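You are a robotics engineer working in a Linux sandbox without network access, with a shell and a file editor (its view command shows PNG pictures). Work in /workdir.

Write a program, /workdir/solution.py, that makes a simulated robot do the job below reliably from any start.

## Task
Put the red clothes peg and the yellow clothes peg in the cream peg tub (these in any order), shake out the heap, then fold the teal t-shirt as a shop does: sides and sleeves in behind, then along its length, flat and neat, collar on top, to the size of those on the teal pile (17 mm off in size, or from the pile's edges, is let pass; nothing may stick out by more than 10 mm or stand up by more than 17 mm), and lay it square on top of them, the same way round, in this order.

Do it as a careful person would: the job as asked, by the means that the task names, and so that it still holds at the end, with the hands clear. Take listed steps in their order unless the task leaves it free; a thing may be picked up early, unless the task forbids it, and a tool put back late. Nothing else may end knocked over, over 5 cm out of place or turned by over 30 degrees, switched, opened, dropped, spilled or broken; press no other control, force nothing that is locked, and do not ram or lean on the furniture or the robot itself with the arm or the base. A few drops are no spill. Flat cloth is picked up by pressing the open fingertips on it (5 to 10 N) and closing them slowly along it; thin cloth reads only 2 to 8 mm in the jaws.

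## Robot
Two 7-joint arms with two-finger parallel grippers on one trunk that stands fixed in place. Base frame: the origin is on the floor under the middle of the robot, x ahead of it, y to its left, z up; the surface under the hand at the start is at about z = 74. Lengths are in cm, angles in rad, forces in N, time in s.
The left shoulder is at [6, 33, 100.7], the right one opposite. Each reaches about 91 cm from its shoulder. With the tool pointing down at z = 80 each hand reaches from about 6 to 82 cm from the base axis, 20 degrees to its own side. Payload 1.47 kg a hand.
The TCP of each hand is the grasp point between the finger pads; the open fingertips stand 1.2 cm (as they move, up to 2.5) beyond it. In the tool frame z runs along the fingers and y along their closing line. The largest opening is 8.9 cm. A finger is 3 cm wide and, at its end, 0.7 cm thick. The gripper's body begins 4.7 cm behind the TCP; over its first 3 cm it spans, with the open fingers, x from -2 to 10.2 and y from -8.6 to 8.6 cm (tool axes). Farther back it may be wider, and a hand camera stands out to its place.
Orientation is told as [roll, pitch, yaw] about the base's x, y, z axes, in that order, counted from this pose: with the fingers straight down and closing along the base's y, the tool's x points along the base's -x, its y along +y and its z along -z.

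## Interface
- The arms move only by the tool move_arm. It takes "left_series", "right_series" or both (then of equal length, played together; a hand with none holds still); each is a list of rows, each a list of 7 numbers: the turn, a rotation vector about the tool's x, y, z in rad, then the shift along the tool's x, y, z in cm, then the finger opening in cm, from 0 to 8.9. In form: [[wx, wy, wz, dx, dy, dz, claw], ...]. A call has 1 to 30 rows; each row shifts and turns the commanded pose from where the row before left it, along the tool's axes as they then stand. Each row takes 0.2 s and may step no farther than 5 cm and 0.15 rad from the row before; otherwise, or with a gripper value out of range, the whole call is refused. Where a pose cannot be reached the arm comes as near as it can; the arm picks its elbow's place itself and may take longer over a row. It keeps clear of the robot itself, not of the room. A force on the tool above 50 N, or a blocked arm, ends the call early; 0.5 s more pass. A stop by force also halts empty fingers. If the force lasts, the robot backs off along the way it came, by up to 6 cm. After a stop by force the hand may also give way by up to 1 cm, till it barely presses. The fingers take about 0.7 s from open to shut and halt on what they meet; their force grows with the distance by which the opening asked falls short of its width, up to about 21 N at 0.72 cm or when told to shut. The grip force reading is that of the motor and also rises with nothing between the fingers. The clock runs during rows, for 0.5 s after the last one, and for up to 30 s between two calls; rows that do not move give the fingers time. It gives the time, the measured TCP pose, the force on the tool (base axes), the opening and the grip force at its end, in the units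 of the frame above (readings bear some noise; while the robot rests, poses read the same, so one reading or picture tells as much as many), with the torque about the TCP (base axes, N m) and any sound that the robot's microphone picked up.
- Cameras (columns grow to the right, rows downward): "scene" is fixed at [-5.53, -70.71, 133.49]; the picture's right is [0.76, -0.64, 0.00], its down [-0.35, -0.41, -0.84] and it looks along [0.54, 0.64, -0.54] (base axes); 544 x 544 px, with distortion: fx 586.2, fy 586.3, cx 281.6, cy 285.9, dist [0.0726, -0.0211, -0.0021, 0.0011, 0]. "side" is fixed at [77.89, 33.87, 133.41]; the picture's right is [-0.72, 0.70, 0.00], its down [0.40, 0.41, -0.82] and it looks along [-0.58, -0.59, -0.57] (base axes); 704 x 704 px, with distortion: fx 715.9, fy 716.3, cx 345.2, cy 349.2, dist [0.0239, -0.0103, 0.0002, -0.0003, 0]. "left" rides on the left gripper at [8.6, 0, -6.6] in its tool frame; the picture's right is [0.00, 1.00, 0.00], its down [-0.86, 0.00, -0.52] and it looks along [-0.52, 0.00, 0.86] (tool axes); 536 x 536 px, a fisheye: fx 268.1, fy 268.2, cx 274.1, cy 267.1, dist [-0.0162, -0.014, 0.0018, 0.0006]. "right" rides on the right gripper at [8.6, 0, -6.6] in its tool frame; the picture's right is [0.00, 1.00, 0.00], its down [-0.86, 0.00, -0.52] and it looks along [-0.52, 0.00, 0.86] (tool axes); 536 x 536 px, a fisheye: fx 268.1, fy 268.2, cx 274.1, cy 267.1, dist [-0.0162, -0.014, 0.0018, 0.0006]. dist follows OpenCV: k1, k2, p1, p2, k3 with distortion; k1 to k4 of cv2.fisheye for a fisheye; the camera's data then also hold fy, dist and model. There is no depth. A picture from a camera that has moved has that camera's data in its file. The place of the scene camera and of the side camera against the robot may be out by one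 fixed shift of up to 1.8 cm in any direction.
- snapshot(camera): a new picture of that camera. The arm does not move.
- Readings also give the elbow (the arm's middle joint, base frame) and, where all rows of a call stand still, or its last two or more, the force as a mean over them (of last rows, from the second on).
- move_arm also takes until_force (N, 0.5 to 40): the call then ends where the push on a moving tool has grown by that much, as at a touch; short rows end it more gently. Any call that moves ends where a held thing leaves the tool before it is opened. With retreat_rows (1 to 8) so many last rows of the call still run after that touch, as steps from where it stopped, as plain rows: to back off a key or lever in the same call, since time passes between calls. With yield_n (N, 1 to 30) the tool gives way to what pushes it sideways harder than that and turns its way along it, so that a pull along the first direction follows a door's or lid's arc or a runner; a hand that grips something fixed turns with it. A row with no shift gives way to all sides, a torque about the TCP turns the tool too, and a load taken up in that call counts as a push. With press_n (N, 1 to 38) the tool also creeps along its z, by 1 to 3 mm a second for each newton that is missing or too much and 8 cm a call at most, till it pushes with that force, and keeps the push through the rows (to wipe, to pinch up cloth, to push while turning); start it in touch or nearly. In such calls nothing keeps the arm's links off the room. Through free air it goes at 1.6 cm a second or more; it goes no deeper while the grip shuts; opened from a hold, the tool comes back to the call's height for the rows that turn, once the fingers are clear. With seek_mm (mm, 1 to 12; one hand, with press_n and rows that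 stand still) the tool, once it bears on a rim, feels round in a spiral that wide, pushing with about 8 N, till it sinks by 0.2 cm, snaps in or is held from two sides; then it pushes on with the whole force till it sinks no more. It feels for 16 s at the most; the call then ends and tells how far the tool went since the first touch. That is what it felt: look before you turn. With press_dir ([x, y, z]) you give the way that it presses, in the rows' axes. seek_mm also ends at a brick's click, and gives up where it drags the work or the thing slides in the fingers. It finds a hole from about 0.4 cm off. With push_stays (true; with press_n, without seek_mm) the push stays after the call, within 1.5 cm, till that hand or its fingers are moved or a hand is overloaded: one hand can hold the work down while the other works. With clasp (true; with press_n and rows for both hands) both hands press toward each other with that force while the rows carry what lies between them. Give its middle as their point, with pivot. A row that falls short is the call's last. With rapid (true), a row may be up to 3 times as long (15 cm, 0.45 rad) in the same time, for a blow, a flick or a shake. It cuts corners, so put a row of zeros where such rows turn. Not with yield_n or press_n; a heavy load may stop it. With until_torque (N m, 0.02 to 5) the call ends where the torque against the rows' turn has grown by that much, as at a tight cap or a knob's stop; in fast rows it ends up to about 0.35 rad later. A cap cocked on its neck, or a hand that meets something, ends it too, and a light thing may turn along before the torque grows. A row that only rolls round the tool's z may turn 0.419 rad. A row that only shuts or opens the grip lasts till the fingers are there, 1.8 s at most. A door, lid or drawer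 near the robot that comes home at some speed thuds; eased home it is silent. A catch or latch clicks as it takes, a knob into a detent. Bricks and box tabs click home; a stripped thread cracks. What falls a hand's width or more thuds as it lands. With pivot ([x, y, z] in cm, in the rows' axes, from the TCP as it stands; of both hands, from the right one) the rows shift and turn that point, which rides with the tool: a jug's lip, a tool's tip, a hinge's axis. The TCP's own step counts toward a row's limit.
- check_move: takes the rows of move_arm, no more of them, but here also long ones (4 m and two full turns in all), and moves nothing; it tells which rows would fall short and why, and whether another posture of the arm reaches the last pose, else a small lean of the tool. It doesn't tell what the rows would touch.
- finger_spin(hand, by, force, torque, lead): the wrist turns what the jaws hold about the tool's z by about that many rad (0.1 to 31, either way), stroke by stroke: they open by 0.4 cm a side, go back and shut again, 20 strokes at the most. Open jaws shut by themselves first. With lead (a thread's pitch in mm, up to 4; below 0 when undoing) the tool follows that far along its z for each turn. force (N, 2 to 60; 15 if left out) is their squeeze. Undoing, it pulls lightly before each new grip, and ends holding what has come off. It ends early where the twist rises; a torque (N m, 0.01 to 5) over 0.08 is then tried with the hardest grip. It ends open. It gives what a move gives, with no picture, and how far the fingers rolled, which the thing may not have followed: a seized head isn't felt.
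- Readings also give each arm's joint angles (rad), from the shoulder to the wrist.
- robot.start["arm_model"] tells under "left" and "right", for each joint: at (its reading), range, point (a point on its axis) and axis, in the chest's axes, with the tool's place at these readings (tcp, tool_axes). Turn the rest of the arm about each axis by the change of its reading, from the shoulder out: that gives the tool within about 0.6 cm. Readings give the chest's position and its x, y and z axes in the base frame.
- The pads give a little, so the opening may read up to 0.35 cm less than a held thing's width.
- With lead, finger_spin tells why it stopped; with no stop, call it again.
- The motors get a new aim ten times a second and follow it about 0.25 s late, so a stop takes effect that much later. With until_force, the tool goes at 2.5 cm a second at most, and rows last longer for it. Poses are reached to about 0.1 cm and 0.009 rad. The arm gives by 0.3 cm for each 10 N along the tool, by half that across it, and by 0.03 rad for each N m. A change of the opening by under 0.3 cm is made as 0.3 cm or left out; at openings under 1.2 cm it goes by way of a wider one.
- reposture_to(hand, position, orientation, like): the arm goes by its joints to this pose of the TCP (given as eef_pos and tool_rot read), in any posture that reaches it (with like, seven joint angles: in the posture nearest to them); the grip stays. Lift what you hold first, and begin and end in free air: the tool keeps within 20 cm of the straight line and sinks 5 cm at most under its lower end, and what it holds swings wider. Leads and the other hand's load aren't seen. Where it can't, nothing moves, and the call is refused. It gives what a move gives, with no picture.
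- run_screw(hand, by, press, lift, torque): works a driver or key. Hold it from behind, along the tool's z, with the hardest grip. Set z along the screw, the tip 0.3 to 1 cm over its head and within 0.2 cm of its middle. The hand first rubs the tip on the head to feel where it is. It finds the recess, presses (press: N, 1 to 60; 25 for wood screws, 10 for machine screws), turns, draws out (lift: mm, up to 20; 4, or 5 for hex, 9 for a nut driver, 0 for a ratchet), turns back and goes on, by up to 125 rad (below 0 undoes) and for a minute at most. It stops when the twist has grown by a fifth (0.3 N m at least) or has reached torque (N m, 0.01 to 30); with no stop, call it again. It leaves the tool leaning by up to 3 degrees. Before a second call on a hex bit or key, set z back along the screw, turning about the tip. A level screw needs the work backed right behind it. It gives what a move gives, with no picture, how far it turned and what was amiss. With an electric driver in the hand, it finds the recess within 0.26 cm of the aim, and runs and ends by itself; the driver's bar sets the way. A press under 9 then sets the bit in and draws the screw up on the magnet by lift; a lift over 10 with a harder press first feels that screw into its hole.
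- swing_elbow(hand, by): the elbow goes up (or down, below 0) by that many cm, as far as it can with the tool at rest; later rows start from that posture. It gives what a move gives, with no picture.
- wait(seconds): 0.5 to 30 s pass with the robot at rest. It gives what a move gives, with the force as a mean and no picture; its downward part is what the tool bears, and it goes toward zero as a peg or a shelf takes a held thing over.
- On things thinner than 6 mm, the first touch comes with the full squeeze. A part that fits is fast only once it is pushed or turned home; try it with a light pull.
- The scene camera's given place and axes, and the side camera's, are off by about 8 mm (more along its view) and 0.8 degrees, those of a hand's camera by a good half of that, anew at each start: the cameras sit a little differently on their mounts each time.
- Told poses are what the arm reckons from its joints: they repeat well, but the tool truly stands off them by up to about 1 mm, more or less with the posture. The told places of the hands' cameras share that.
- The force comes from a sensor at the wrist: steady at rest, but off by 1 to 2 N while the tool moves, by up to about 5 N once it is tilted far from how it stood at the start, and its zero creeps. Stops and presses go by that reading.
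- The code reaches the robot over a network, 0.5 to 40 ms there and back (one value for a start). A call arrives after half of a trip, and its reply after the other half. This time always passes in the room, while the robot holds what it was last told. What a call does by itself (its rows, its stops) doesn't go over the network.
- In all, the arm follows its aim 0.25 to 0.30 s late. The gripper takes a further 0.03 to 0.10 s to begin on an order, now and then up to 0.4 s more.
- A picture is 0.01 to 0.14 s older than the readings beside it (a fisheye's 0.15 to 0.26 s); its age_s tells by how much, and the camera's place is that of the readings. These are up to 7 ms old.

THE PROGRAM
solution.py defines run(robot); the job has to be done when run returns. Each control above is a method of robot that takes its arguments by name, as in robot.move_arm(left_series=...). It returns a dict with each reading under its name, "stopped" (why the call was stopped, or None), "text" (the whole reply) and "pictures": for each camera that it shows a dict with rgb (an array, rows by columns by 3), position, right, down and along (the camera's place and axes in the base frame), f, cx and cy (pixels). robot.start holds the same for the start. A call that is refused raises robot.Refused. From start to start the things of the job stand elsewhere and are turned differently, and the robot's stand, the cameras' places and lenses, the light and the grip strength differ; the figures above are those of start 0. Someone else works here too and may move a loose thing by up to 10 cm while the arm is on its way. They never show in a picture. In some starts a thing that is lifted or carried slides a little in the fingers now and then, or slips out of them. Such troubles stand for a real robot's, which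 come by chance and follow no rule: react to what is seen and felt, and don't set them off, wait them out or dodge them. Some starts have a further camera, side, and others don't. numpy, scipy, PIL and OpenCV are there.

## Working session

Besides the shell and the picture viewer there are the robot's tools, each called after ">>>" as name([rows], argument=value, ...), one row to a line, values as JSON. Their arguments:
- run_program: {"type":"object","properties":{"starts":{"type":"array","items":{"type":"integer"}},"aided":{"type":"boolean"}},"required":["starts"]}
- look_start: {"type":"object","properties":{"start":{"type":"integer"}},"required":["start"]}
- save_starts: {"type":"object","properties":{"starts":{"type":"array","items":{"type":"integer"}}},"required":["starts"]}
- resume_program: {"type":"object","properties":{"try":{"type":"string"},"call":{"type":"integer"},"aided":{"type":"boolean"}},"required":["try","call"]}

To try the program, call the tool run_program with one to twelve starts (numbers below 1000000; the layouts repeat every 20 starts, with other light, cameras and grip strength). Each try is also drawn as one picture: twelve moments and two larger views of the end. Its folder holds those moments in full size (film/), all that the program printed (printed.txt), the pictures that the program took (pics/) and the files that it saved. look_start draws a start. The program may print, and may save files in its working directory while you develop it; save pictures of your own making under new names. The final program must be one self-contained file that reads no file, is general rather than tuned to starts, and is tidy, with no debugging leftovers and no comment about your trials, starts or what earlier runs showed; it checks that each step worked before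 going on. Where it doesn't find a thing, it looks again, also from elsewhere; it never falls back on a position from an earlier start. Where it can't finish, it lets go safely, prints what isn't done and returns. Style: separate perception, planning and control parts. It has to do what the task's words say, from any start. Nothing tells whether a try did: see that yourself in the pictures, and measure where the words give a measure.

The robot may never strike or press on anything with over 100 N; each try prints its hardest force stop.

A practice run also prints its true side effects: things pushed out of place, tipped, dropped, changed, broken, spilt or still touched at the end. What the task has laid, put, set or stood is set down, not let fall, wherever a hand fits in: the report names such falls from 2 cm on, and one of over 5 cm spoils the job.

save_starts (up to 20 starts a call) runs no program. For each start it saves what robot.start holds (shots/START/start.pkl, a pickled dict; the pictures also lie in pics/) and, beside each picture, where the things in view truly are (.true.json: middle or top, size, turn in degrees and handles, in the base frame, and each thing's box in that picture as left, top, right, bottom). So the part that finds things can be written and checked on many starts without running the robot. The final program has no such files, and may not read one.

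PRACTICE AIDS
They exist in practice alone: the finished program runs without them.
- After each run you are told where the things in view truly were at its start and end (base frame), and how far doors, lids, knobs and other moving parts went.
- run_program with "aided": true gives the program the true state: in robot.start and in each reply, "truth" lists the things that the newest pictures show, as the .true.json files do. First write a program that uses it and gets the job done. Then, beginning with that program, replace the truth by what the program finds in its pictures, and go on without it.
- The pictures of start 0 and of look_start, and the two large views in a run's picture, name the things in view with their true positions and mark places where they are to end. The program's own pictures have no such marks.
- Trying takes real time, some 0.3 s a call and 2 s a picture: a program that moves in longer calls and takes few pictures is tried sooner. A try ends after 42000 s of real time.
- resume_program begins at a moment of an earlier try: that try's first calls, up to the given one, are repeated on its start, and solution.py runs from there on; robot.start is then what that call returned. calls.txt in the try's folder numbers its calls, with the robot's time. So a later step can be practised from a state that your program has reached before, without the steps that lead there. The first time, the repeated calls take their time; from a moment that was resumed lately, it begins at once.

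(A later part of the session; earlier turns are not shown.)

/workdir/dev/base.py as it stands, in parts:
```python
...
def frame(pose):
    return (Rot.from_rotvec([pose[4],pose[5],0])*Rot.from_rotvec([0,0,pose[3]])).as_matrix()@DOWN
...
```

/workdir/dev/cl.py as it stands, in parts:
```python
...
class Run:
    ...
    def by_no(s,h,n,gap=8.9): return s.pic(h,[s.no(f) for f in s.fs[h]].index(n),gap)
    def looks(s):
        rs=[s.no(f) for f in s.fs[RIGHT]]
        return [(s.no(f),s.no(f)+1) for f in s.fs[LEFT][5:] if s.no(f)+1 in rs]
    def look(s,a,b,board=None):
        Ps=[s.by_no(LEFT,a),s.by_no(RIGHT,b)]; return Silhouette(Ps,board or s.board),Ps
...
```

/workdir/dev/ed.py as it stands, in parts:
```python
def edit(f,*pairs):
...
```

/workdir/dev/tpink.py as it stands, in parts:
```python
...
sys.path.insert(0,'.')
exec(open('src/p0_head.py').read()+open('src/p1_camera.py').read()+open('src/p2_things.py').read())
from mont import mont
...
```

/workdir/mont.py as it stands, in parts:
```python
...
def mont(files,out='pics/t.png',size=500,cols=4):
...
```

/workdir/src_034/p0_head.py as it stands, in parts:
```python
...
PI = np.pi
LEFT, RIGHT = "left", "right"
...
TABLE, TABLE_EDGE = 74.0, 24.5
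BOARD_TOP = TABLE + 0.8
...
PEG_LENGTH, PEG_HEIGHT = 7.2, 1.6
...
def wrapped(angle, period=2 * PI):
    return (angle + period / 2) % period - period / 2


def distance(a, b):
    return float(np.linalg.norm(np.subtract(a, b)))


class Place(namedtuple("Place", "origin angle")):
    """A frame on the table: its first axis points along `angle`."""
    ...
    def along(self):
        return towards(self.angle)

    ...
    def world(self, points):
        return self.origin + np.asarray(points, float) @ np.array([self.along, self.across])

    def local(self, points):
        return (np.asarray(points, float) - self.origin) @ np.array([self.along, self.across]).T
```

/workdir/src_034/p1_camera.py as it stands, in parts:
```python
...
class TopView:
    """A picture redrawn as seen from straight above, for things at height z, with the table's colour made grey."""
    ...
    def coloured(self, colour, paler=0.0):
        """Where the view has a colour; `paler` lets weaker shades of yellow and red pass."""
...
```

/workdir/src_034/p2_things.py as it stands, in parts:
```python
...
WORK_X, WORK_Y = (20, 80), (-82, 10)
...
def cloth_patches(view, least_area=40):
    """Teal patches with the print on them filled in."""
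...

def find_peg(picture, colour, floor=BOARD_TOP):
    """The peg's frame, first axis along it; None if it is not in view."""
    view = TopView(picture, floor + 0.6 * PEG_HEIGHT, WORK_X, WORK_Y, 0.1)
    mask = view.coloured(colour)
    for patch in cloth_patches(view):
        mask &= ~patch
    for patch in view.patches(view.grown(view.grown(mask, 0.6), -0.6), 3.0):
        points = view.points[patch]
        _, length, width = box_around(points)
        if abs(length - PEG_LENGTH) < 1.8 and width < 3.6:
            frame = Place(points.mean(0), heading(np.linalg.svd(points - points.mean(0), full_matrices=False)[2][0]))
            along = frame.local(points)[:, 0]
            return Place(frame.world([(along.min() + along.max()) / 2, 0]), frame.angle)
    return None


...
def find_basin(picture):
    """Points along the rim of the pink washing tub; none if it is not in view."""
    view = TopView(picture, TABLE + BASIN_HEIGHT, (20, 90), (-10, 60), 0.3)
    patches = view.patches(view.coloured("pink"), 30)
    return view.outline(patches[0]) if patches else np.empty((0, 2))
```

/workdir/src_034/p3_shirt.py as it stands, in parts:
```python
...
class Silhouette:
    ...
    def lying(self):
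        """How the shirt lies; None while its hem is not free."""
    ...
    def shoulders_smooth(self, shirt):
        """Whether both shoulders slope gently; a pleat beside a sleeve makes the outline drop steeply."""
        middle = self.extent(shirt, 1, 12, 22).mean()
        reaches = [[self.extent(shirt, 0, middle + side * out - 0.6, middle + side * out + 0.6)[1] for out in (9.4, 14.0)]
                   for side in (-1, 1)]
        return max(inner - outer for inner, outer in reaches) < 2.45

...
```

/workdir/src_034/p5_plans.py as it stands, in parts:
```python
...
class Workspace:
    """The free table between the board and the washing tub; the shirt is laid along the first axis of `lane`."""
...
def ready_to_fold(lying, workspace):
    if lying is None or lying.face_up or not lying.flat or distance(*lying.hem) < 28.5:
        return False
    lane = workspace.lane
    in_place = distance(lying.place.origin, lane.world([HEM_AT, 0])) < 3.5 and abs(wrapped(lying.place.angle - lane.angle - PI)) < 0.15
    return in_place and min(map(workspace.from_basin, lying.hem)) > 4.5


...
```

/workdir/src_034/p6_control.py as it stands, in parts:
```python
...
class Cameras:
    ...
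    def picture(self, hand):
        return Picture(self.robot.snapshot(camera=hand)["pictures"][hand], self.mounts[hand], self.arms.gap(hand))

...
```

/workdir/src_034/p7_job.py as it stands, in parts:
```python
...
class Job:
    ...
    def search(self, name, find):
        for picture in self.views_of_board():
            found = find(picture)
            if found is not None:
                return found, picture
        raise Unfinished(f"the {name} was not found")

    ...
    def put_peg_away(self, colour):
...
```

```bash
cd /workdir; cat src/p6_control.py src/p7_job.py
```

```text
# ---------------------------------------------------------------------------
# Control
# ---------------------------------------------------------------------------

MOST_ROWS = 30
BRISK, STEADY, GENTLE = 34.0, 19.0, 11.0
PINCH_TRIES = 3


class Arms:
    """Moves the hands, and keeps the poses that they were last told."""

    def __init__(self, robot):
        self.robot, self.reading = robot, robot.start
        self.aim = {}
        for hand in HANDS:
            roll = SIDE[hand] * self.reading[hand + "_joint angles"][6]
            self.aim[hand] = self.measured(hand, azimuth(hand, self.reading[hand + "_eef_pos"]) + PI + roll, self.gap(hand))

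    def measured(self, hand, near_yaw, opening):
        axes = Rotation.from_euler("xyz", self.reading[hand + "_tool_rot"]).as_matrix() @ POINTING_DOWN
        return Pose.of_tool(np.array(self.reading[hand + "_eef_pos"], float), axes, near_yaw, opening)

    def gap(self, hand):
        return self.reading[hand + "_finger_gap"]

    def holding(self):
        return [hand for hand in HANDS if self.aim[hand].opening == 0 and self.gap(hand) > 0.08]

    def play(self, paths, **options):
        """Plays one pose a row; tells whether the hands got to the end."""
        scale = 3 if options.get("rapid") else 1
        paths = in_short_steps({hand: [self.aim[hand], *path] for hand, path in paths.items()}, 4.9 * scale, 0.145 * scale)
        for first in range(0, len(next(iter(paths.values()))), MOST_ROWS):
            parts = {hand: [self.aim[hand], *path[first:first + MOST_ROWS]] for hand, path in paths.items()}
            self.reading = self.robot.move_arm(**{hand + "_series": rows_along(part) for hand, part in parts.items()}, **options)
            if not all([self._note_end(hand, part, "press_n" in options) for hand, part in parts.items()]):
                return False
        return True

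    def _note_end(self, hand, path, pressed):
        end = path[-1]
        now = self.measured(hand, end.yaw, end.opening)
        off = np.abs(np.subtract(now, end))
        cut_short = self.reading["stopped"] or "out of reach" in self.reading["text"]
        if cut_short or off[:2 if pressed else 3].max() > 1.2 or off[3:6].max() > 0.08:
            nearest = min(path, key=lambda pose: distance(pose[:3], now[:3]))
            self.aim[hand] = self.measured(hand, nearest.yaw, end.opening)
            return False
        if pressed:
            end = end.but(z=now.z - 0.3)
        elif distance(path[-2][:3], end[:3]) < 1.6:
            end = end.but(at=now.at, z=now.z)
        self.aim[hand] = end
        return True

    def glide(self, goals, speed=BRISK):
        """Goes smoothly to a pose, or through a list of poses, for each hand named."""
        routes = {hand: [goal] if isinstance(goal, Pose) else goal for hand, goal in goals.items()}
        routes = {hand: [self.aim[hand]] + [within_reach(hand, pose) for pose in route] for hand, route in routes.items()}
        return self.play(eased(routes, speed), rapid=True)

    def reach(self, goals, speed=BRISK):
        if not self.glide(goals, speed):
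            raise Mishap("a hand did not get to its place")

    def check_grip(self, hands, arrived=True):
        if not arrived or set(hands) - set(self.holding()):
            raise Mishap("the grip was lost or the way was blocked")

    def carry(self, goals, speed=STEADY):
        self.check_grip(goals, self.glide(goals, speed))

    def settle_elbow(self, hand):
        """Sets the elbow upright again; left to itself it drifts toward the trunk or a joint's end."""
        aim = self.aim[hand]
        toward = azimuth(hand, aim.at)
        if abs(self.reading[hand + "_joint angles"][2]) > 0.3:
            like = [-SIDE[hand] * toward, 0, 0, 1.7, 0, 1.5, SIDE[hand] * (aim.yaw - toward - PI)]
            with suppress(self.robot.Refused):
                self.reading = self.robot.reposture_to(hand=hand, position=self.reading[hand + "_eef_pos"],
                                                       orientation=self.reading[hand + "_tool_rot"], like=list(map(float, like)))
                self.aim[hand] = self.measured(hand, aim.yaw, aim.opening)

    def lower_to_touch(self, hand, z, force):
        start = self.aim[hand]
        self.play({hand: straight(start, start.but(z=z), int((start.z - z) / 0.35) + 1)}, until_force=force)

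    def set_opening(self, hands, opening):
        self.play({hand: [self.aim[hand].but(opening=opening)] for hand in hands})

    def come_down(self, goals):
        """Lowers the hands slowly; one that meets anything firm stops them."""
        if not self.play({hand: straight(self.aim[hand], within_reach(hand, pose), 8) for hand, pose in goals.items()}, until_force=15):
            raise Mishap("something is in a hand's way")

    def pinch(self, starts, pinches):
        """Presses the open fingertips on the cloth and shuts them along it; a hand that gets too little tries farther in."""
        self.reach({hand: coming_in(pose, pinches[hand])[0] for hand, pose in starts.items()})
        for tries in range(1, PINCH_TRIES + 1):
            self.reach({hand: coming_in(pose, pinches[hand])[1] for hand, pose in starts.items()}, STEADY)
            self.come_down(starts)
            if not self.play({hand: closing_path(self.aim[hand], pinches[hand]) for hand in starts}, press_n=6):
                self.set_opening(starts, 0)
            starts = {hand: pose.moved(0.9 * pinches[hand].sweep - 0.5 * pinches[hand].camera)
                      for hand, pose in starts.items() if self.gap(hand) <= pinches[hand].bite.least_gap}
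            if not starts:
                return
        raise Mishap("the cloth could not be pinched")

    def stroke(self, way, heights, length):
        self.play({hand: stroke_path(hand, self.aim[hand], way, height, length) for hand, height in heights.items()}, rapid=True)

    def let_go(self, hands=HANDS):
        """Opens where the hands are and rises clear."""
        opened = {hand: self.aim[hand].but(opening=max(self.aim[hand].opening, 3.5)) for hand in hands}
        self.play({hand: [pose.moved(up=up) for up in (0.02, 0.04, 1, 4, 8)] for hand, pose in opened.items()})


class Cameras:
    """The hands' cameras, with their mount errors taken out once these are known."""

    def __init__(self, robot, arms):
        self.robot, self.arms = robot, arms
        self.mounts = {hand: np.zeros(6) for hand in HANDS}

    def picture(self, hand):
        return Picture(self.robot.snapshot(camera=hand)["pictures"][hand], self.mounts[hand], self.arms.gap(hand))

    def calibrate(self, hand, shots):
        self.mounts[hand] = calibrate_mount(shots)


# ---------------------------------------------------------------------------
# The job
# ---------------------------------------------------------------------------

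PEG_SLOTS = {"red": 1.6, "yellow": -1.6}
PEG_TRIES, SPREAD_TRIES, LAY_TRIES, FOLD_TRIES = 5, 16, 4, 3
SURVEY_MIDDLE = {LEFT: np.array([45.0, 0.0, 0.0]), RIGHT: np.array([44.0, -48.0, 0.0])}
SURVEY_VIEWS = (((0, -5, 108), 0.5 * PI, 0), ((8, 0, 116), PI, 0), ((2, 5, 108), PI, 0.5), ((0, 7, 111), 1.45 * PI, 0))
PARKED_LEFT = Pose.of((42, 18), 109.5, PI, opening=WIDE)
SIDE_STROKE = 2
PAT_PLACES = (-8.6, -3.6, 1.4, 6.0)
MOST_OVERHANG = 1.45


class Job:
    """The steps of the job. Each looks at its result, and raises Mishap or Unfinished if that is not right."""

    def __init__(self, robot):
        self.arms = Arms(robot)
        self.cameras = Cameras(robot, self.arms)
        self.board = self.board_home = self.workspace = None
        self.on_pile = False

    # Looking

    def survey(self, first_shots):
        """Calibrates both hand cameras from several sides and finds the board."""
        shots = {hand: [first_shots[hand]] for hand in HANDS}
        for offset, yaw, lean in SURVEY_VIEWS:
            self.arms.glide({hand: Pose.of_camera(SURVEY_MIDDLE[hand] + offset, yaw, lean * AHEAD) for hand in HANDS})
            for hand in HANDS:
                shots[hand].append(self.cameras.picture(hand).data)
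        for hand in HANDS:
            self.cameras.calibrate(hand, shots[hand])
        self.look_at_board()
        self.board_home = self.board

    def rise_to(self, goals):
        self.arms.glide({hand: [self.arms.aim[hand].but(z=max(self.arms.aim[hand].z, 88)), goal] for hand, goal in goals.items()})

    def views_of_board(self):
        """Pictures of the board and what is on it: from above, then from other places."""
        middle = np.array([*(self.board.origin if self.board else SURVEY_MIDDLE[RIGHT][:2]), 0])
        for offset, yaw in (((6, 0, 112), PI), ((8, 10, 120), PI), ((0, -6, 114), 0.6 * PI)):
            self.rise_to({LEFT: PARKED_LEFT, RIGHT: Pose.of_camera(middle + offset, yaw)})
            yield self.cameras.picture(RIGHT)

    def search(self, name, find):
        for picture in self.views_of_board():
            found = find(picture)
            if found is not None:
                return found, picture
        raise Unfinished(f"the {name} was not found")

    def look_at_board(self):
        self.board, picture = self.search("board", find_board)
        return picture

    def look_at_pile(self, top=PILE_TOP):
        def find(picture):
            return find_pile(picture, self.board, top)

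        return find(self.look_at_board()) or self.search("pile", find)[0]

    def trace_pile(self, pile, top):
        pictures = []
        for pose in corner_views(pile):
            self.rise_to({RIGHT: pose})
            pictures.append(self.cameras.picture(RIGHT))
        return pile_outline(pictures, pile, top)

    def look_at_shirt(self):
        y = self.workspace.lane.world([45, 0])[1] if self.workspace else 0.0
        for x, z in ((45, 109.5), (40, 120)):
            self.rise_to({hand: Pose.of((x, y + SIDE[hand] * 13), z, PI, opening=WIDE) for hand in HANDS})
            for hand in HANDS:
                self.arms.settle_elbow(hand)
            pictures = [self.cameras.picture(hand) for hand in HANDS]
            self.workspace = Workspace(self.board, find_basin(pictures[0]))
            with suppress(Mishap):
                return Silhouette(pictures, self.board)
        raise Unfinished("the shirt was not found")

    # The pegs

    def put_pegs_away(self):
        """Puts in the tub each peg that is not seen there."""
        for colour in PEG_SLOTS:
            self.put_peg_away(colour)

    def put_peg_away(self, colour):
        for tries_left in range(PEG_TRIES, -1, -1):
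            tub, picture = self.search("peg tub", find_tub)
            if peg_in_tub(picture, tub, colour):
                return
            if not tries_left:
                raise Unfinished(f"the {colour} peg is not in the tub")
            peg = find_peg(picture, colour) or self.search(f"{colour} peg", lambda picture: find_peg(picture, colour))[0]
            try:
                self.pick_peg(peg, colour)
                self.set_peg_down(PEG_SLOTS[colour])
            except Mishap:
                self.release_peg()

    def pick_peg(self, peg, colour):
        def over(place):
            return Pose.of(place.origin, 85.5, PI + wrapped(place.angle, PI), opening=3.6)

        floor = BOARD_TOP if (np.abs(self.board.local(peg.origin)) < BOARD_HALF).all() else TABLE
        self.arms.reach({RIGHT: over(peg)})
        close_up = find_peg(self.cameras.picture(RIGHT), colour, floor)
        if close_up is None or distance(close_up.origin, peg.origin) > 3:
            raise Mishap("the peg has been moved")
        self.arms.reach({RIGHT: [over(close_up).but(z=82), over(close_up).but(z=floor + 2.6)]}, STEADY)
        self.arms.lower_to_touch(RIGHT, floor + 0.23, 6)
        self.arms.set_opening([RIGHT], 0)
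        self.arms.carry({RIGHT: self.arms.aim[RIGHT].but(z=82.5)})

    def set_peg_down(self, slot):
        tub = find_tub(self.cameras.picture(RIGHT))
        for place in ((-6, 0), (-10, -5)):
            if tub is None:
                self.arms.carry({RIGHT: Pose.of(self.board.world((0, 10)) + place, 88, PI)})
                tub = find_tub(self.cameras.picture(RIGHT))
        if tub is None:
            raise Mishap("the peg tub is not in view")
        tub = Place(tub.origin, wrapped(tub.angle, PI / 2))
        above = Pose.of(tub.world([0, slot]), BOARD_TOP + TUB_HEIGHT + 1.6, PI + tub.angle)
        self.arms.carry({RIGHT: above})
        self.arms.carry({RIGHT: above.but(z=BOARD_TOP + 2.2)}, GENTLE)
        self.arms.lower_to_touch(RIGHT, BOARD_TOP + 0.2, 3)
        self.arms.set_opening([RIGHT], 2.4)
        self.arms.glide({RIGHT: self.arms.aim[RIGHT].but(z=86)}, STEADY)

    def release_peg(self):
        """After a mishap with a peg: sets it down if it is still held, and lets go."""
        if self.arms.holding():
            self.arms.lower_to_touch(RIGHT, TABLE + 0.2, 3)
            self.arms.let_go([RIGHT])

    # Spreading the shirt out

    def spread_out(self):
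        """Takes the shirt up and lays it out until it lies flat on its face, hem far; gives its outline and frame."""
        shakes = lays = 0
        for _ in range(SPREAD_TRIES):
            seen = self.look_at_shirt()
            lying = seen.lying()
            if ready_to_fold(lying, self.workspace) and (lays == LAY_TRIES or seen.shoulders_smooth(lying.place)):
                return seen, lying.place
            pinches = hem_pinches(lying.hem, lying.face_up) if lying and lays < LAY_TRIES else {}
            try:
                if pinches and all(self.workspace.can_pinch(pinch.at) for pinch in pinches.values()):
                    shakes, lays = 0, lays + 1
                    self.lay_by_hem(self.turn_round(pinches) if hands_would_cross(pinches) else pinches)
                else:
                    shakes, lays = shakes + 1, 0
                    spread_wide = box_around(seen.outline)[2] > 21
                    self.shake_out(end_pinches(seen, self.workspace, shakes % 3 == 0 or (shakes % 3 == 2 and spread_wide)))
            except Mishap:
                self.put_down()
        raise Unfinished("the shirt would not lie flat")

    def take_up(self, pinches, lane, along, z, widest=np.inf):
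        starts, hold = self.workspace.plan_hold(pinches, lane)
        self.arms.pinch(starts, pinches)
        hold = hold._replace(span=min(distance(self.arms.aim[LEFT].at, self.arms.aim[RIGHT].at), widest))
        self.arms.carry(hold.lift_route(self.arms.aim, along, z))
        return hold

    def lay_down(self, hold, route):
        self.arms.carry(hold.route(*route))
        self.arms.stroke(hold.lane.along, dict.fromkeys(HANDS, 0.8), 3)

    def shake_out(self, pinches):
        """Shakes the shirt while it hangs slack, draws it taut, and lays it down toward the robot."""
        hold = self.take_up(pinches, self.workspace.lane, 42, 113, widest=30)
        hold = hold._replace(span=max(hold.span, 26))
        jerks = hold.route(*[(45, 124), (45, 124), (41, 113), (41, 113)] * 3)
        self.arms.check_grip(HANDS, self.arms.play(jerks, rapid=True))
        taut, rows = hold._replace(span=46), int((46 - hold.span) / 0.7) + 1
        self.arms.play({hand: straight(self.arms.aim[hand], taut.pose(hand, 41, 113), rows) for hand in HANDS}, until_force=3)
        self.arms.check_grip(HANDS)
        hold = hold._replace(span=distance(self.arms.aim[LEFT].at, self.arms.aim[RIGHT].at) - 1.0)
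        self.arms.carry(hold.route((43, 113), (60, 113), (62, 107), (45, 87.5), (28, 75.6)), 21)
        self.arms.let_go()

    def lay_by_hem(self, pinches):
        hold = self.take_up(pinches, self.workspace.lane, 16, 118.6)
        self.lay_down(hold, [(18, 115.6), (30, 108.6), (HEM_AT - 5.5, 76.6), (HEM_AT - 2, 74.9)])

    def turn_round(self, pinches):
        """Takes the hem with the hands changed over and puts it down crosswise; gives the pinches that can now be made."""
        lane = self.workspace.lane
        crosswise = Place(lane.world([47, 0]), lane.angle + PI / 2)
        hold = self.take_up(changed_over(pinches), crosswise, -4, 114)
        self.lay_down(hold, [(-9.5, 107), (-9.5, 95), (5, 76.6), (8, 74.9)])
        hem = self.look_at_shirt().hem()
        if hem is None or distance(hem.mean(0), crosswise.world([10, 0])) > 6:
            raise Mishap("the hem did not come down flat")
        return hem_pinches(hem, face_up=True)

    def put_down(self):
        """After a mishap: lays what the hands still hold on the table and lets go."""
        aim, lane = self.arms.aim, self.workspace.lane
        lifted = [hand for hand in self.arms.holding() if aim[hand].z > 95 or self.on_pile]
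        span = distance(aim[LEFT].at, aim[RIGHT].at)
        if len(lifted) == 2 and span > 18:
            hold = Hold(lane, min(span, 30), {hand: aim[hand].yaw for hand in HANDS})
            self.arms.glide(hold.route((55, 105), (30, 77)), STEADY)
        elif lifted:
            hand, other = HANDS if lifted == [LEFT] else HANDS[::-1]
            self.arms.let_go([other])
            self.rise_to({other: Pose.of((35, SIDE[other] * 50), 112, PI, opening=WIDE)})
            self.arms.glide({hand: [aim[hand].but(z=116), Pose.of(lane.world([62, -SIDE[hand] * 4]), 120, PI)]}, STEADY)
            self.arms.glide({hand: Pose.of(lane.world([28, SIDE[hand] * 10]), 76, PI)}, STEADY)
            self.on_pile = False
        self.arms.let_go()

    # Folding and stacking

    def fold_over(self, folds, rows, stroke):
        pinches = {hand: fold.pinch for hand, fold in folds.items()}
        self.arms.pinch(self.workspace.pinch_poses(pinches), pinches)
        paths = {hand: fold_path(hand, self.arms.aim[hand], fold, rows) for hand, fold in folds.items()}
        if not self.arms.play(paths, rapid=True):
            self.arms.glide({hand: path[-1].but(lean=UPRIGHT) for hand, path in paths.items()}, GENTLE)
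        self.arms.stroke(pinches[LEFT].sweep, {hand: fold.height for hand, fold in folds.items()}, stroke)
        return self.look_at_shirt()

    def fold(self, seen, shirt):
        for side in (-1, 1):
            seen = self.fold_over(side_fold(seen, shirt, side), 10, SIDE_STROKE)
            if any(abs(max(side * seen.extent(shirt, 1, *band)) - CREASE) > 2.0 for band in ((4, 16), (24, 36))):
                raise Mishap("a side did not fold in straight")
        seen = self.fold_over(length_fold(seen, shirt), 14, 5)
        if not packet_is_neat(seen, shirt):
            raise Mishap("the shirt did not fold in half neatly")
        return seen

    def stack(self, seen, shirt):
        """Lays the folded shirt on the pile and pats it flat; tells whether it lies square."""
        pile = self.look_at_pile()
        self.push_board(board_shift(self.board, pile.place, seen))
        pile = self.look_at_pile()
        pile = squared_up(pile, self.trace_pile(pile, PILE_TOP))
        self.carry_packet(self.look_at_shirt(), shirt, pile.place)
        self.pat_flat(pile.place)
        return overhang(self.trace_pile(pile, STACK_TOP), pile) < MOST_OVERHANG

    def carry_packet(self, seen, shirt, pile):
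        packet, length = packet_frame(seen, shirt)
        pinches = packet_pinches(seen, packet, length / 2 - GRIP_FROM_COLLAR)
        self.arms.pinch(self.workspace.pinch_poses(pinches), pinches)
        left, right = (self.arms.aim[hand].at for hand in HANDS)
        span, grip = distance(left, right), Place((left + right) / 2, packet.angle)
        release = Place(pile.world(packet.local(grip.origin)), pile.angle)
        self.arms.carry(packet_route(grip, span, LIFTING), 13)
        self.arms.carry(packet_route(release, span, STACKING[:1]), 13)
        self.on_pile = True
        self.arms.carry(packet_route(release, span, STACKING[1:]), GENTLE)
        self.arms.play({hand: leaving_path(self.arms.aim[hand], SIDE[hand] * pile.across) for hand in HANDS})

    def pat_flat(self, pile):
        paths = [pat_path(pile, along) for along in PAT_PLACES]
        self.rise_to({LEFT: PARKED_LEFT, RIGHT: paths[0][0]})
        for path in paths:
            if not self.arms.play({RIGHT: path}):
                self.arms.let_go([RIGHT])

    def take_off_pile(self):
        """Takes the shirt back to the table by its crease."""
        pile = self.look_at_pile(STACK_TOP)
        place = pile.place
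        pinch = Pinch(place.world([3.2 - pile.length / 2, 0]), place.along, -place.across, Bite(5.0), PILE_TOP + 0.6)
        self.arms.pinch({RIGHT: pinch_pose(RIGHT, pinch, pinch.camera)}, {RIGHT: pinch})
        self.arms.carry({RIGHT: [self.arms.aim[RIGHT].moved(place.along * along, up) for along, up in ((3, 8), (10, 22), (10, 38))]})
        self.put_down()

    def push_board(self, shift):
        if abs(shift @ self.board.across) > 1.0:
            down, along, up = push_route(self.board, shift)
            self.arms.glide({RIGHT: down})
            self.arms.glide({RIGHT: along}, 7)
            self.arms.glide({RIGHT: up})

    def put_board_back(self):
        for _ in range(3):
            along, across = self.board.local(self.board_home.origin)
            if abs(across) < 1.5 and abs(along) < 4.0:
                return
            self.push_board(self.board_home.origin - self.board.origin)
            self.look_at_board()
        raise Unfinished("the board is not back in its place")

    def fold_and_stack(self):
        for _ in range(FOLD_TRIES):
            try:
                if self.on_pile:
                    self.take_off_pile()
                seen, shirt = self.spread_out()
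                if self.stack(self.fold(seen, shirt), shirt):
                    return
            except Mishap:
                self.put_down()
            finally:
                self.put_board_back()
        raise Unfinished("the shirt does not lie square on the pile" if self.on_pile else "the shirt is not folded and on the pile")


def run(robot):
    job = Job(robot)
    try:
        job.survey(robot.start["pictures"])
        job.put_pegs_away()
        job.fold_and_stack()
        job.put_pegs_away()
    except (Unfinished, Mishap, robot.Refused) as trouble:
        job.arms.let_go()
        print("Not done:", trouble)
```

```bash
cd /workdir; ls runs/034_start152 runs/034_start152/pics | head -80; cat runs/034_start152/calls.txt | cut -c1-150 | sed -n 1,70p
```

```text
runs/034_start152:
calls.txt
film
film.png
mounts.pk
pics
printed.txt
solution.py

runs/034_start152/pics:
000_left.json
000_left.png
000_right.json
000_right.png
000_scene.json
000_scene.png
000_side.json
000_side.png
002_left.json
002_left.png
003_right.json
003_right.png
005_left.json
005_left.png
006_right.json
006_right.png
009_left.json
009_left.png
010_right.json
010_right.png
012_left.json
012_left.png
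013_right.json
013_right.png
016_right.json
016_right.png
018_right.json
018_right.png
020_right.json
020_right.png
026_right.json
026_right.png
035_right.json
035_right.png
037_right.json
037_right.png
040_right.json
040_right.png
042_right.json
042_right.png
044_right.json
044_right.png
047_right.json
047_right.png
049_right.json
049_right.png
051_right.json
051_right.png
054_right.json
054_right.png
056_right.json
056_right.png
058_right.json
058_right.png
061_right.json
061_right.png
1 2.2 s move_arm
2 2.2 s snapshot
3 2.2 s snapshot
4 4.4 s move_arm
5 4.4 s snapshot
6 4.5 s snapshot
7 5.6 s move_arm
8 5.6 s snapshot
9 5.7 s snapshot
10 8.2 s move_arm
11 8.2 s snapshot
12 8.3 s snapshot
13 11.8 s move_arm
14 11.9 s snapshot
15 13.2 s move_arm
16 13.2 s snapshot
17 15.8 s move_arm
18 15.8 s snapshot
19 17.1 s move_arm
20 19.0 s move_arm
21 20.1 s move_arm
22 21.3 s move_arm
23 21.3 s snapshot
24 23.6 s move_arm
25 24.7 s move_arm
26 26.6 s move_arm
27 27.5 s move_arm
28 28.6 s move_arm
29 30.7 s move_arm
30 30.8 s snapshot
31 33.5 s move_arm
32 33.5 s snapshot
33 36.1 s move_arm
34 36.1 s snapshot
35 37.6 s move_arm
36 37.6 s snapshot
37 40.2 s move_arm
38 40.3 s snapshot
39 41.8 s move_arm
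40 41.8 s snapshot
41 44.3 s move_arm
42 44.3 s snapshot
43 45.8 s move_arm
44 45.8 s snapshot
45 48.5 s move_arm
46 48.5 s snapshot
47 50.2 s move_arm
48 50.2 s snapshot
49 52.7 s move_arm
50 52.7 s snapshot
51 54.2 s move_arm
52 54.2 s snapshot
53 56.8 s move_arm
```

```bash
cd /workdir; cat > dev/t152.py <<'E'
exec(open('dev/cl.py').read())
R=Run('034',152)
for n in (35,37,40,42,44,47,49,51,54,56,58,61):
    out=[]
    for gap in (8.9,3.6):
        P=R.by_no(RIGHT,n,gap)
        p=find_peg(P,'yellow')
        out.append(None if p is None else (p.origin.round(1),round(p.angle,2)))
    print(n,P.position.round(1),out)
print(R.board)
E
python dev/t152.py
```

```text
35 [ 53.3 -51.9 113. ] [(array([ 39.6, -42.5]), -0.05), (array([ 39.6, -42.5]), -0.05)]
37 [ 53.3 -51.9 113. ] [(array([ 39.6, -42.5]), -0.04), (array([ 39.6, -42.5]), -0.04)]
40 [ 48.8 -42.4  95.6] [(array([ 39.6, -42.6]), -0.05), (array([ 21.2, -68.6]), 1.2)]
42 [ 53.3 -51.8 113. ] [(array([ 39.7, -42.6]), -0.05), (array([ 39.7, -42.6]), -0.05)]
44 [ 48.9 -42.5  95.5] [(array([ 39.6, -42.4]), -0.04), (array([ 21.3, -68.5]), 1.18)]
47 [ 53.3 -51.9 113.1] [(array([ 39.6, -42.6]), -0.06), (array([ 39.6, -42.6]), -0.06)]
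49 [ 48.8 -42.6  95.5] [(array([ 39.7, -42.6]), -0.05), (array([ 21.2, -68.7]), 1.19)]
51 [ 53.3 -51.9 113.1] [(array([ 39.6, -42.6]), -0.06), (array([ 39.6, -42.6]), -0.06)]
54 [ 48.8 -42.7  95.6] [(array([ 39.6, -42.6]), -0.06), (array([ 21.1, -68.9]), 1.21)]
56 [ 53.4 -51.9 113.1] [(array([ 39.6, -42.5]), -0.05), (array([ 39.6, -42.5]), -0.05)]
58 [ 48.8 -42.4  95.6] [(array([ 39.6, -42.6]), -0.05), (array([ 21.2, -68.7]), 1.19)]
61 [ 53.4 -51.8 113. ] [(array([ 39.6, -42.7]), -0.05), (array([ 39.6, -42.7]), -0.05)]
Place(origin=array([ 46.727, -52.25 ]), angle=np.float64(-0.0028022863043714527))
```

```bash
cd /workdir; cat >> dev/t152.py <<'E'
P=R.by_no(RIGHT,40,3.6)
v=TopView(P,BOARD_TOP+.96,WORK_X,WORK_Y,0.1)
im=np.clip(v.rgb*170,0,255).astype(np.uint8)[...,::-1].copy()
m=v.coloured('yellow'); im2=im.copy(); im2[m]=(255,0,255); im2[~v.seen]//=3
a=np.hstack([cv2.resize(P.rgb[...,::-1],(600,600)),im2[::-1,::-1]])
cv2.imwrite('pics/t.png',a)
E
python dev/t152.py >/dev/null
```

```text
(no output)
```

View /workdir/pics/t.png

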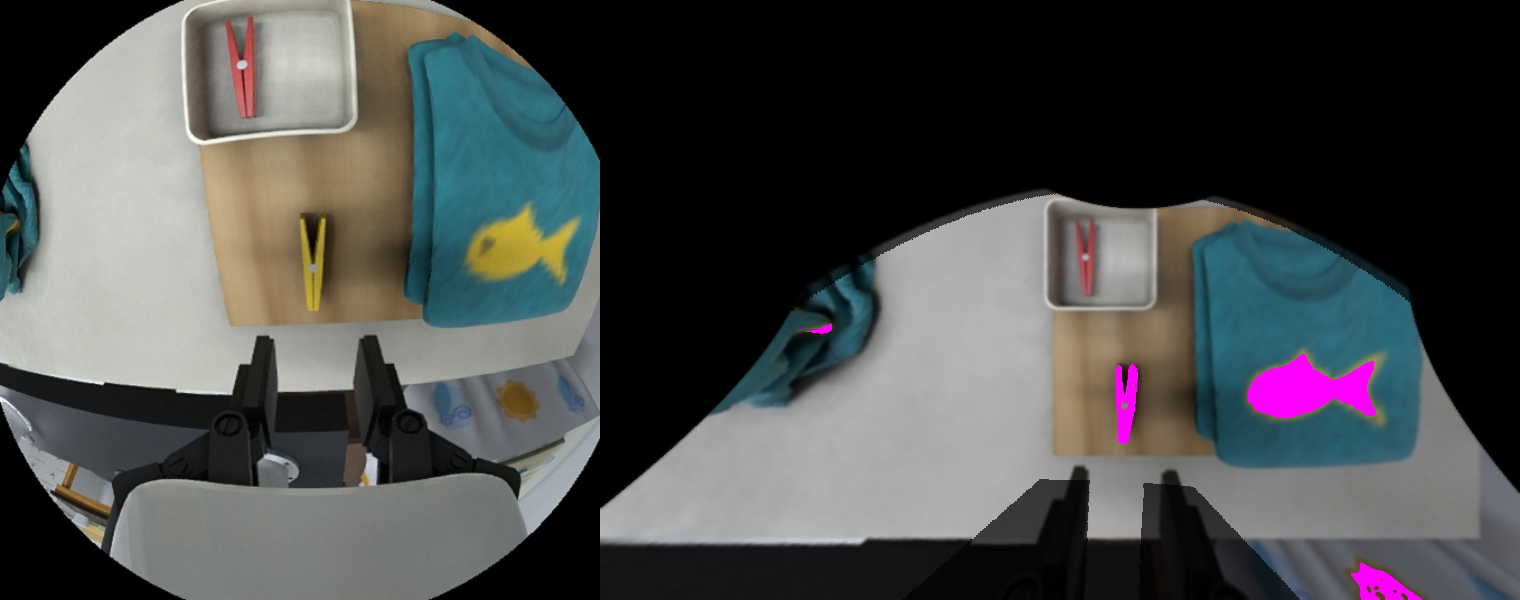

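```bash
cd /workdir; cat > /tmp/e.py <<'E'
exec(open('dev/ed.py').read())
edit('src/p2_things.py',
('''def find_peg(picture, colour, floor=BOARD_TOP):
    """The peg's frame, first axis along it; None if it is not in view."""
    view = TopView(picture, floor + 0.6 * PEG_HEIGHT, WORK_X, WORK_Y, 0.1)
    mask = view.coloured(colour)
    for patch in cloth_patches(view):
        mask &= ~patch
''','''def find_peg(picture, colour, near, floor=BOARD_TOP):
    """The frame of the peg on the table that lies nearest to a point, first axis along it; None if there is none."""
    view = TopView(picture, floor + 0.6 * PEG_HEIGHT, WORK_X, WORK_Y, 0.1)
    mask = view.coloured(colour) & (view.points[..., 0] > TABLE_EDGE)
    for patch in cloth_patches(view):
        mask &= ~patch
    pegs = []
'''),
('''            return Place(frame.world([(along.min() + along.max()) / 2, 0]), frame.angle)
    return None
''','''            pegs.append(Place(frame.world([(along.min() + along.max()) / 2, 0]), frame.angle))
    return min(pegs, key=lambda peg: distance(peg.origin, near), default=None)
'''))
edit('src/p7_job.py',
('''    def put_peg_away(self, colour):
        for tries_left''','''    def put_peg_away(self, colour):
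        def find(picture):
            return find_peg(picture, colour, self.board.origin)

        for tries_left'''),
('''peg = find_peg(picture, colour) or self.search(f"{colour} peg", lambda picture: find_peg(picture, colour))[0]''','''peg = find(picture) or self.search(f"{colour} peg", find)[0]'''),
('find_peg(self.cameras.picture(RIGHT), colour, floor)','find_peg(self.cameras.picture(RIGHT), colour, peg.origin, floor)'))
E
python /tmp/e.py; ./mk.sh; head -20 dev/tvs.py; grep -n "def mont" -A12 dev/tvs.py
cat > dev/lk.py <<'E'
exec(open('dev/cl.py').read())
run,n=sys.argv[1],int(sys.argv[2]); lo,hi=(int(sys.argv[3]),int(sys.argv[4])) if len(sys.argv)>3 else (0,99)
R=Run(run,n); ims=[]
for k,(a,b) in enumerate(R.looks()):
    if not lo<=k<hi: continue
    try: S,(Lp,P)=R.look(a,b)
    except Mishap as e: print(k,a,e); continue
    W=Workspace(R.board,find_basin(Lp)); ly=S.lying()
    s=''
    if ly is not None:
        lane=W.lane
        s=f'flat {ly.flat} up {ly.face_up} hem {distance(*ly.hem):.1f} off {lane.local(ly.place.origin).round(1)} ang {wrapped(ly.place.angle-lane.angle-PI):.2f} basin {min(map(W.from_basin,ly.hem)):.1f} ready {ready_to_fold(ly,W)}'
        if ly.flat:
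            try: s+=f' smooth {S.shoulders_smooth(ly.place)}'
            except Mishap: pass
    print(k,a,s)
    im=view(Place(np.zeros(2),0),Lp,P,15,80,36,res=.16); im=np.ascontiguousarray(im)
    cv2.putText(im,f'{k}:{a}',(5,20),0,.7,(0,0,255),2); ims.append(im)
mont(ims,size=380,cols=5)
E
python dev/lk.py 034 151
```

```text
1413 solution.py
"""tvs.py size cols run/start:n ...  top views (n = number of the right snap; left is n-1)"""
exec(open('/workdir/dev/load.py').read())
def pic(f):
    p=pk(f); return Picture(p,p['mount'],p['gap']),p
def top(P,z,box,res):
    x0,x1,y0,y1=box
    x,y=np.meshgrid(np.arange(x1,x0,-res),np.arange(y1,y0,-res),indexing='ij')
    px=P.pixels(np.stack([x,y,np.full_like(x,z)],-1)).astype(np.float32)
    return cv2.remap(P.rgb,px,None,cv2.INTER_CUBIC)[...,::-1].copy(), cv2.remap(P.usable(),px,None,cv2.INTER_NEAREST)>0, y
def enh(im,g=1.0):
    return np.clip(255*(im/255.*1.45*g)**0.9,0,255).astype(np.uint8)
def tv(d,n,box=(16,78,-34,28),res=.14,z=74.4,truth=True,label=None):
    R,p=pic(f'{d}/v{n:03d}_right.pkl'); im,ok,y=top(R,z,box,res)
    f=f'{d}/v{n-1:03d}_left.pkl'
    if os.path.exists(f):
        Lp,_=pic(f); a,oka,_=top(Lp,z,box,res); use=(y>(Lp.position[1]+R.position[1])/2)&oka|~ok
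        g=np.median(im[ok&oka],0)/np.median(a[ok&oka],0); im[use]=np.clip(a*g,0,255)[use]
    im=enh(im,130/np.median(im[ok].max(-1)))
    for t in (p.get('truth') or []) if truth else []:
        if t['name']=='teal t-shirt' and 'own_corners' in t:
0 59 
1 77 flat False up True hem 30.0 off [52.6 -0.7] ang 0.06 basin 11.0 ready False
2 91 flat False up False hem 30.0 off [47.5  9.7] ang 1.54 basin 13.6 ready False
3 106 flat True up False hem 29.7 off [68.6 -0.2] ang 0.03 basin 7.2 ready True smooth False
4 118 flat True up False hem 29.0 off [67.7  0.6] ang 0.05 basin 7.0 ready True smooth True
5 130 
6 142 
7 155 
8 171 
9 215 
10 229 flat False up False hem 31.2 off [26.2 -1.3] ang -3.08 basin 26.9 ready False
11 240 
12 244 
13 258 flat False up True hem 29.6 off [60.4  0.2] ang 0.05 basin 8.7 ready False
14 269 flat False up False hem 29.9 off [46.6 10.4] ang 1.53 basin 13.4 ready False
15 282 flat True up False hem 30.6 off [69.  -0.1] ang 0.04 basin 6.7 ready True smooth True
16 293 
17 303 
18 314 
19 319 
20 333 
21 347 flat False up True hem 26.2 off [25.4  0.4] ang 3.09 basin 26.6 ready False
22 357 flat False up False hem 26.3 off [67.7 -0.2] ang -0.06 basin 8.8 ready False
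23 368 flat False up False hem 27.9 off [67.9  1.3] ang -0.00 basin 7.1 ready False
24 380 flat False up False hem 28.5 off [67.9  0.4] ang -0.00 basin 7.6 ready False
25 390 flat False up False hem 28.6 off [68.2  0.4] ang 0.00 basin 7.7 ready False
26 404 flat False up False hem 31.5 off [39.9 14.7] ang 0.98 basin 19.1 ready False
27 419 flat False up False hem 29.8 off [67.9 -0.8] ang -0.09 basin 7.6 ready False
28 430 flat False up False hem 30.1 off [68.3 -0.2] ang 0.01 basin 7.0 ready False
29 441 flat False up False hem 30.5 off [67.8  0.3] ang 0.02 basin 6.5 ready False
30 452 flat False up False hem 30.0 off [67.7  0.5] ang 0.03 basin 6.5 ready False
31 466 flat False up False hem 31.1 off [40.5 15.2] ang 1.00 basin 18.0 ready False
32 476 flat False up True hem 29.6 off [55.8 14.8] ang 1.47 basin 8.8 ready False
33 489 flat False up False hem 28.3 off [71.4 -0.8] ang -0.01 basin 8.3 ready False
34 499 flat False up False hem 29.2 off [68.2  0.3] ang -0.00 basin 7.0 ready False
```

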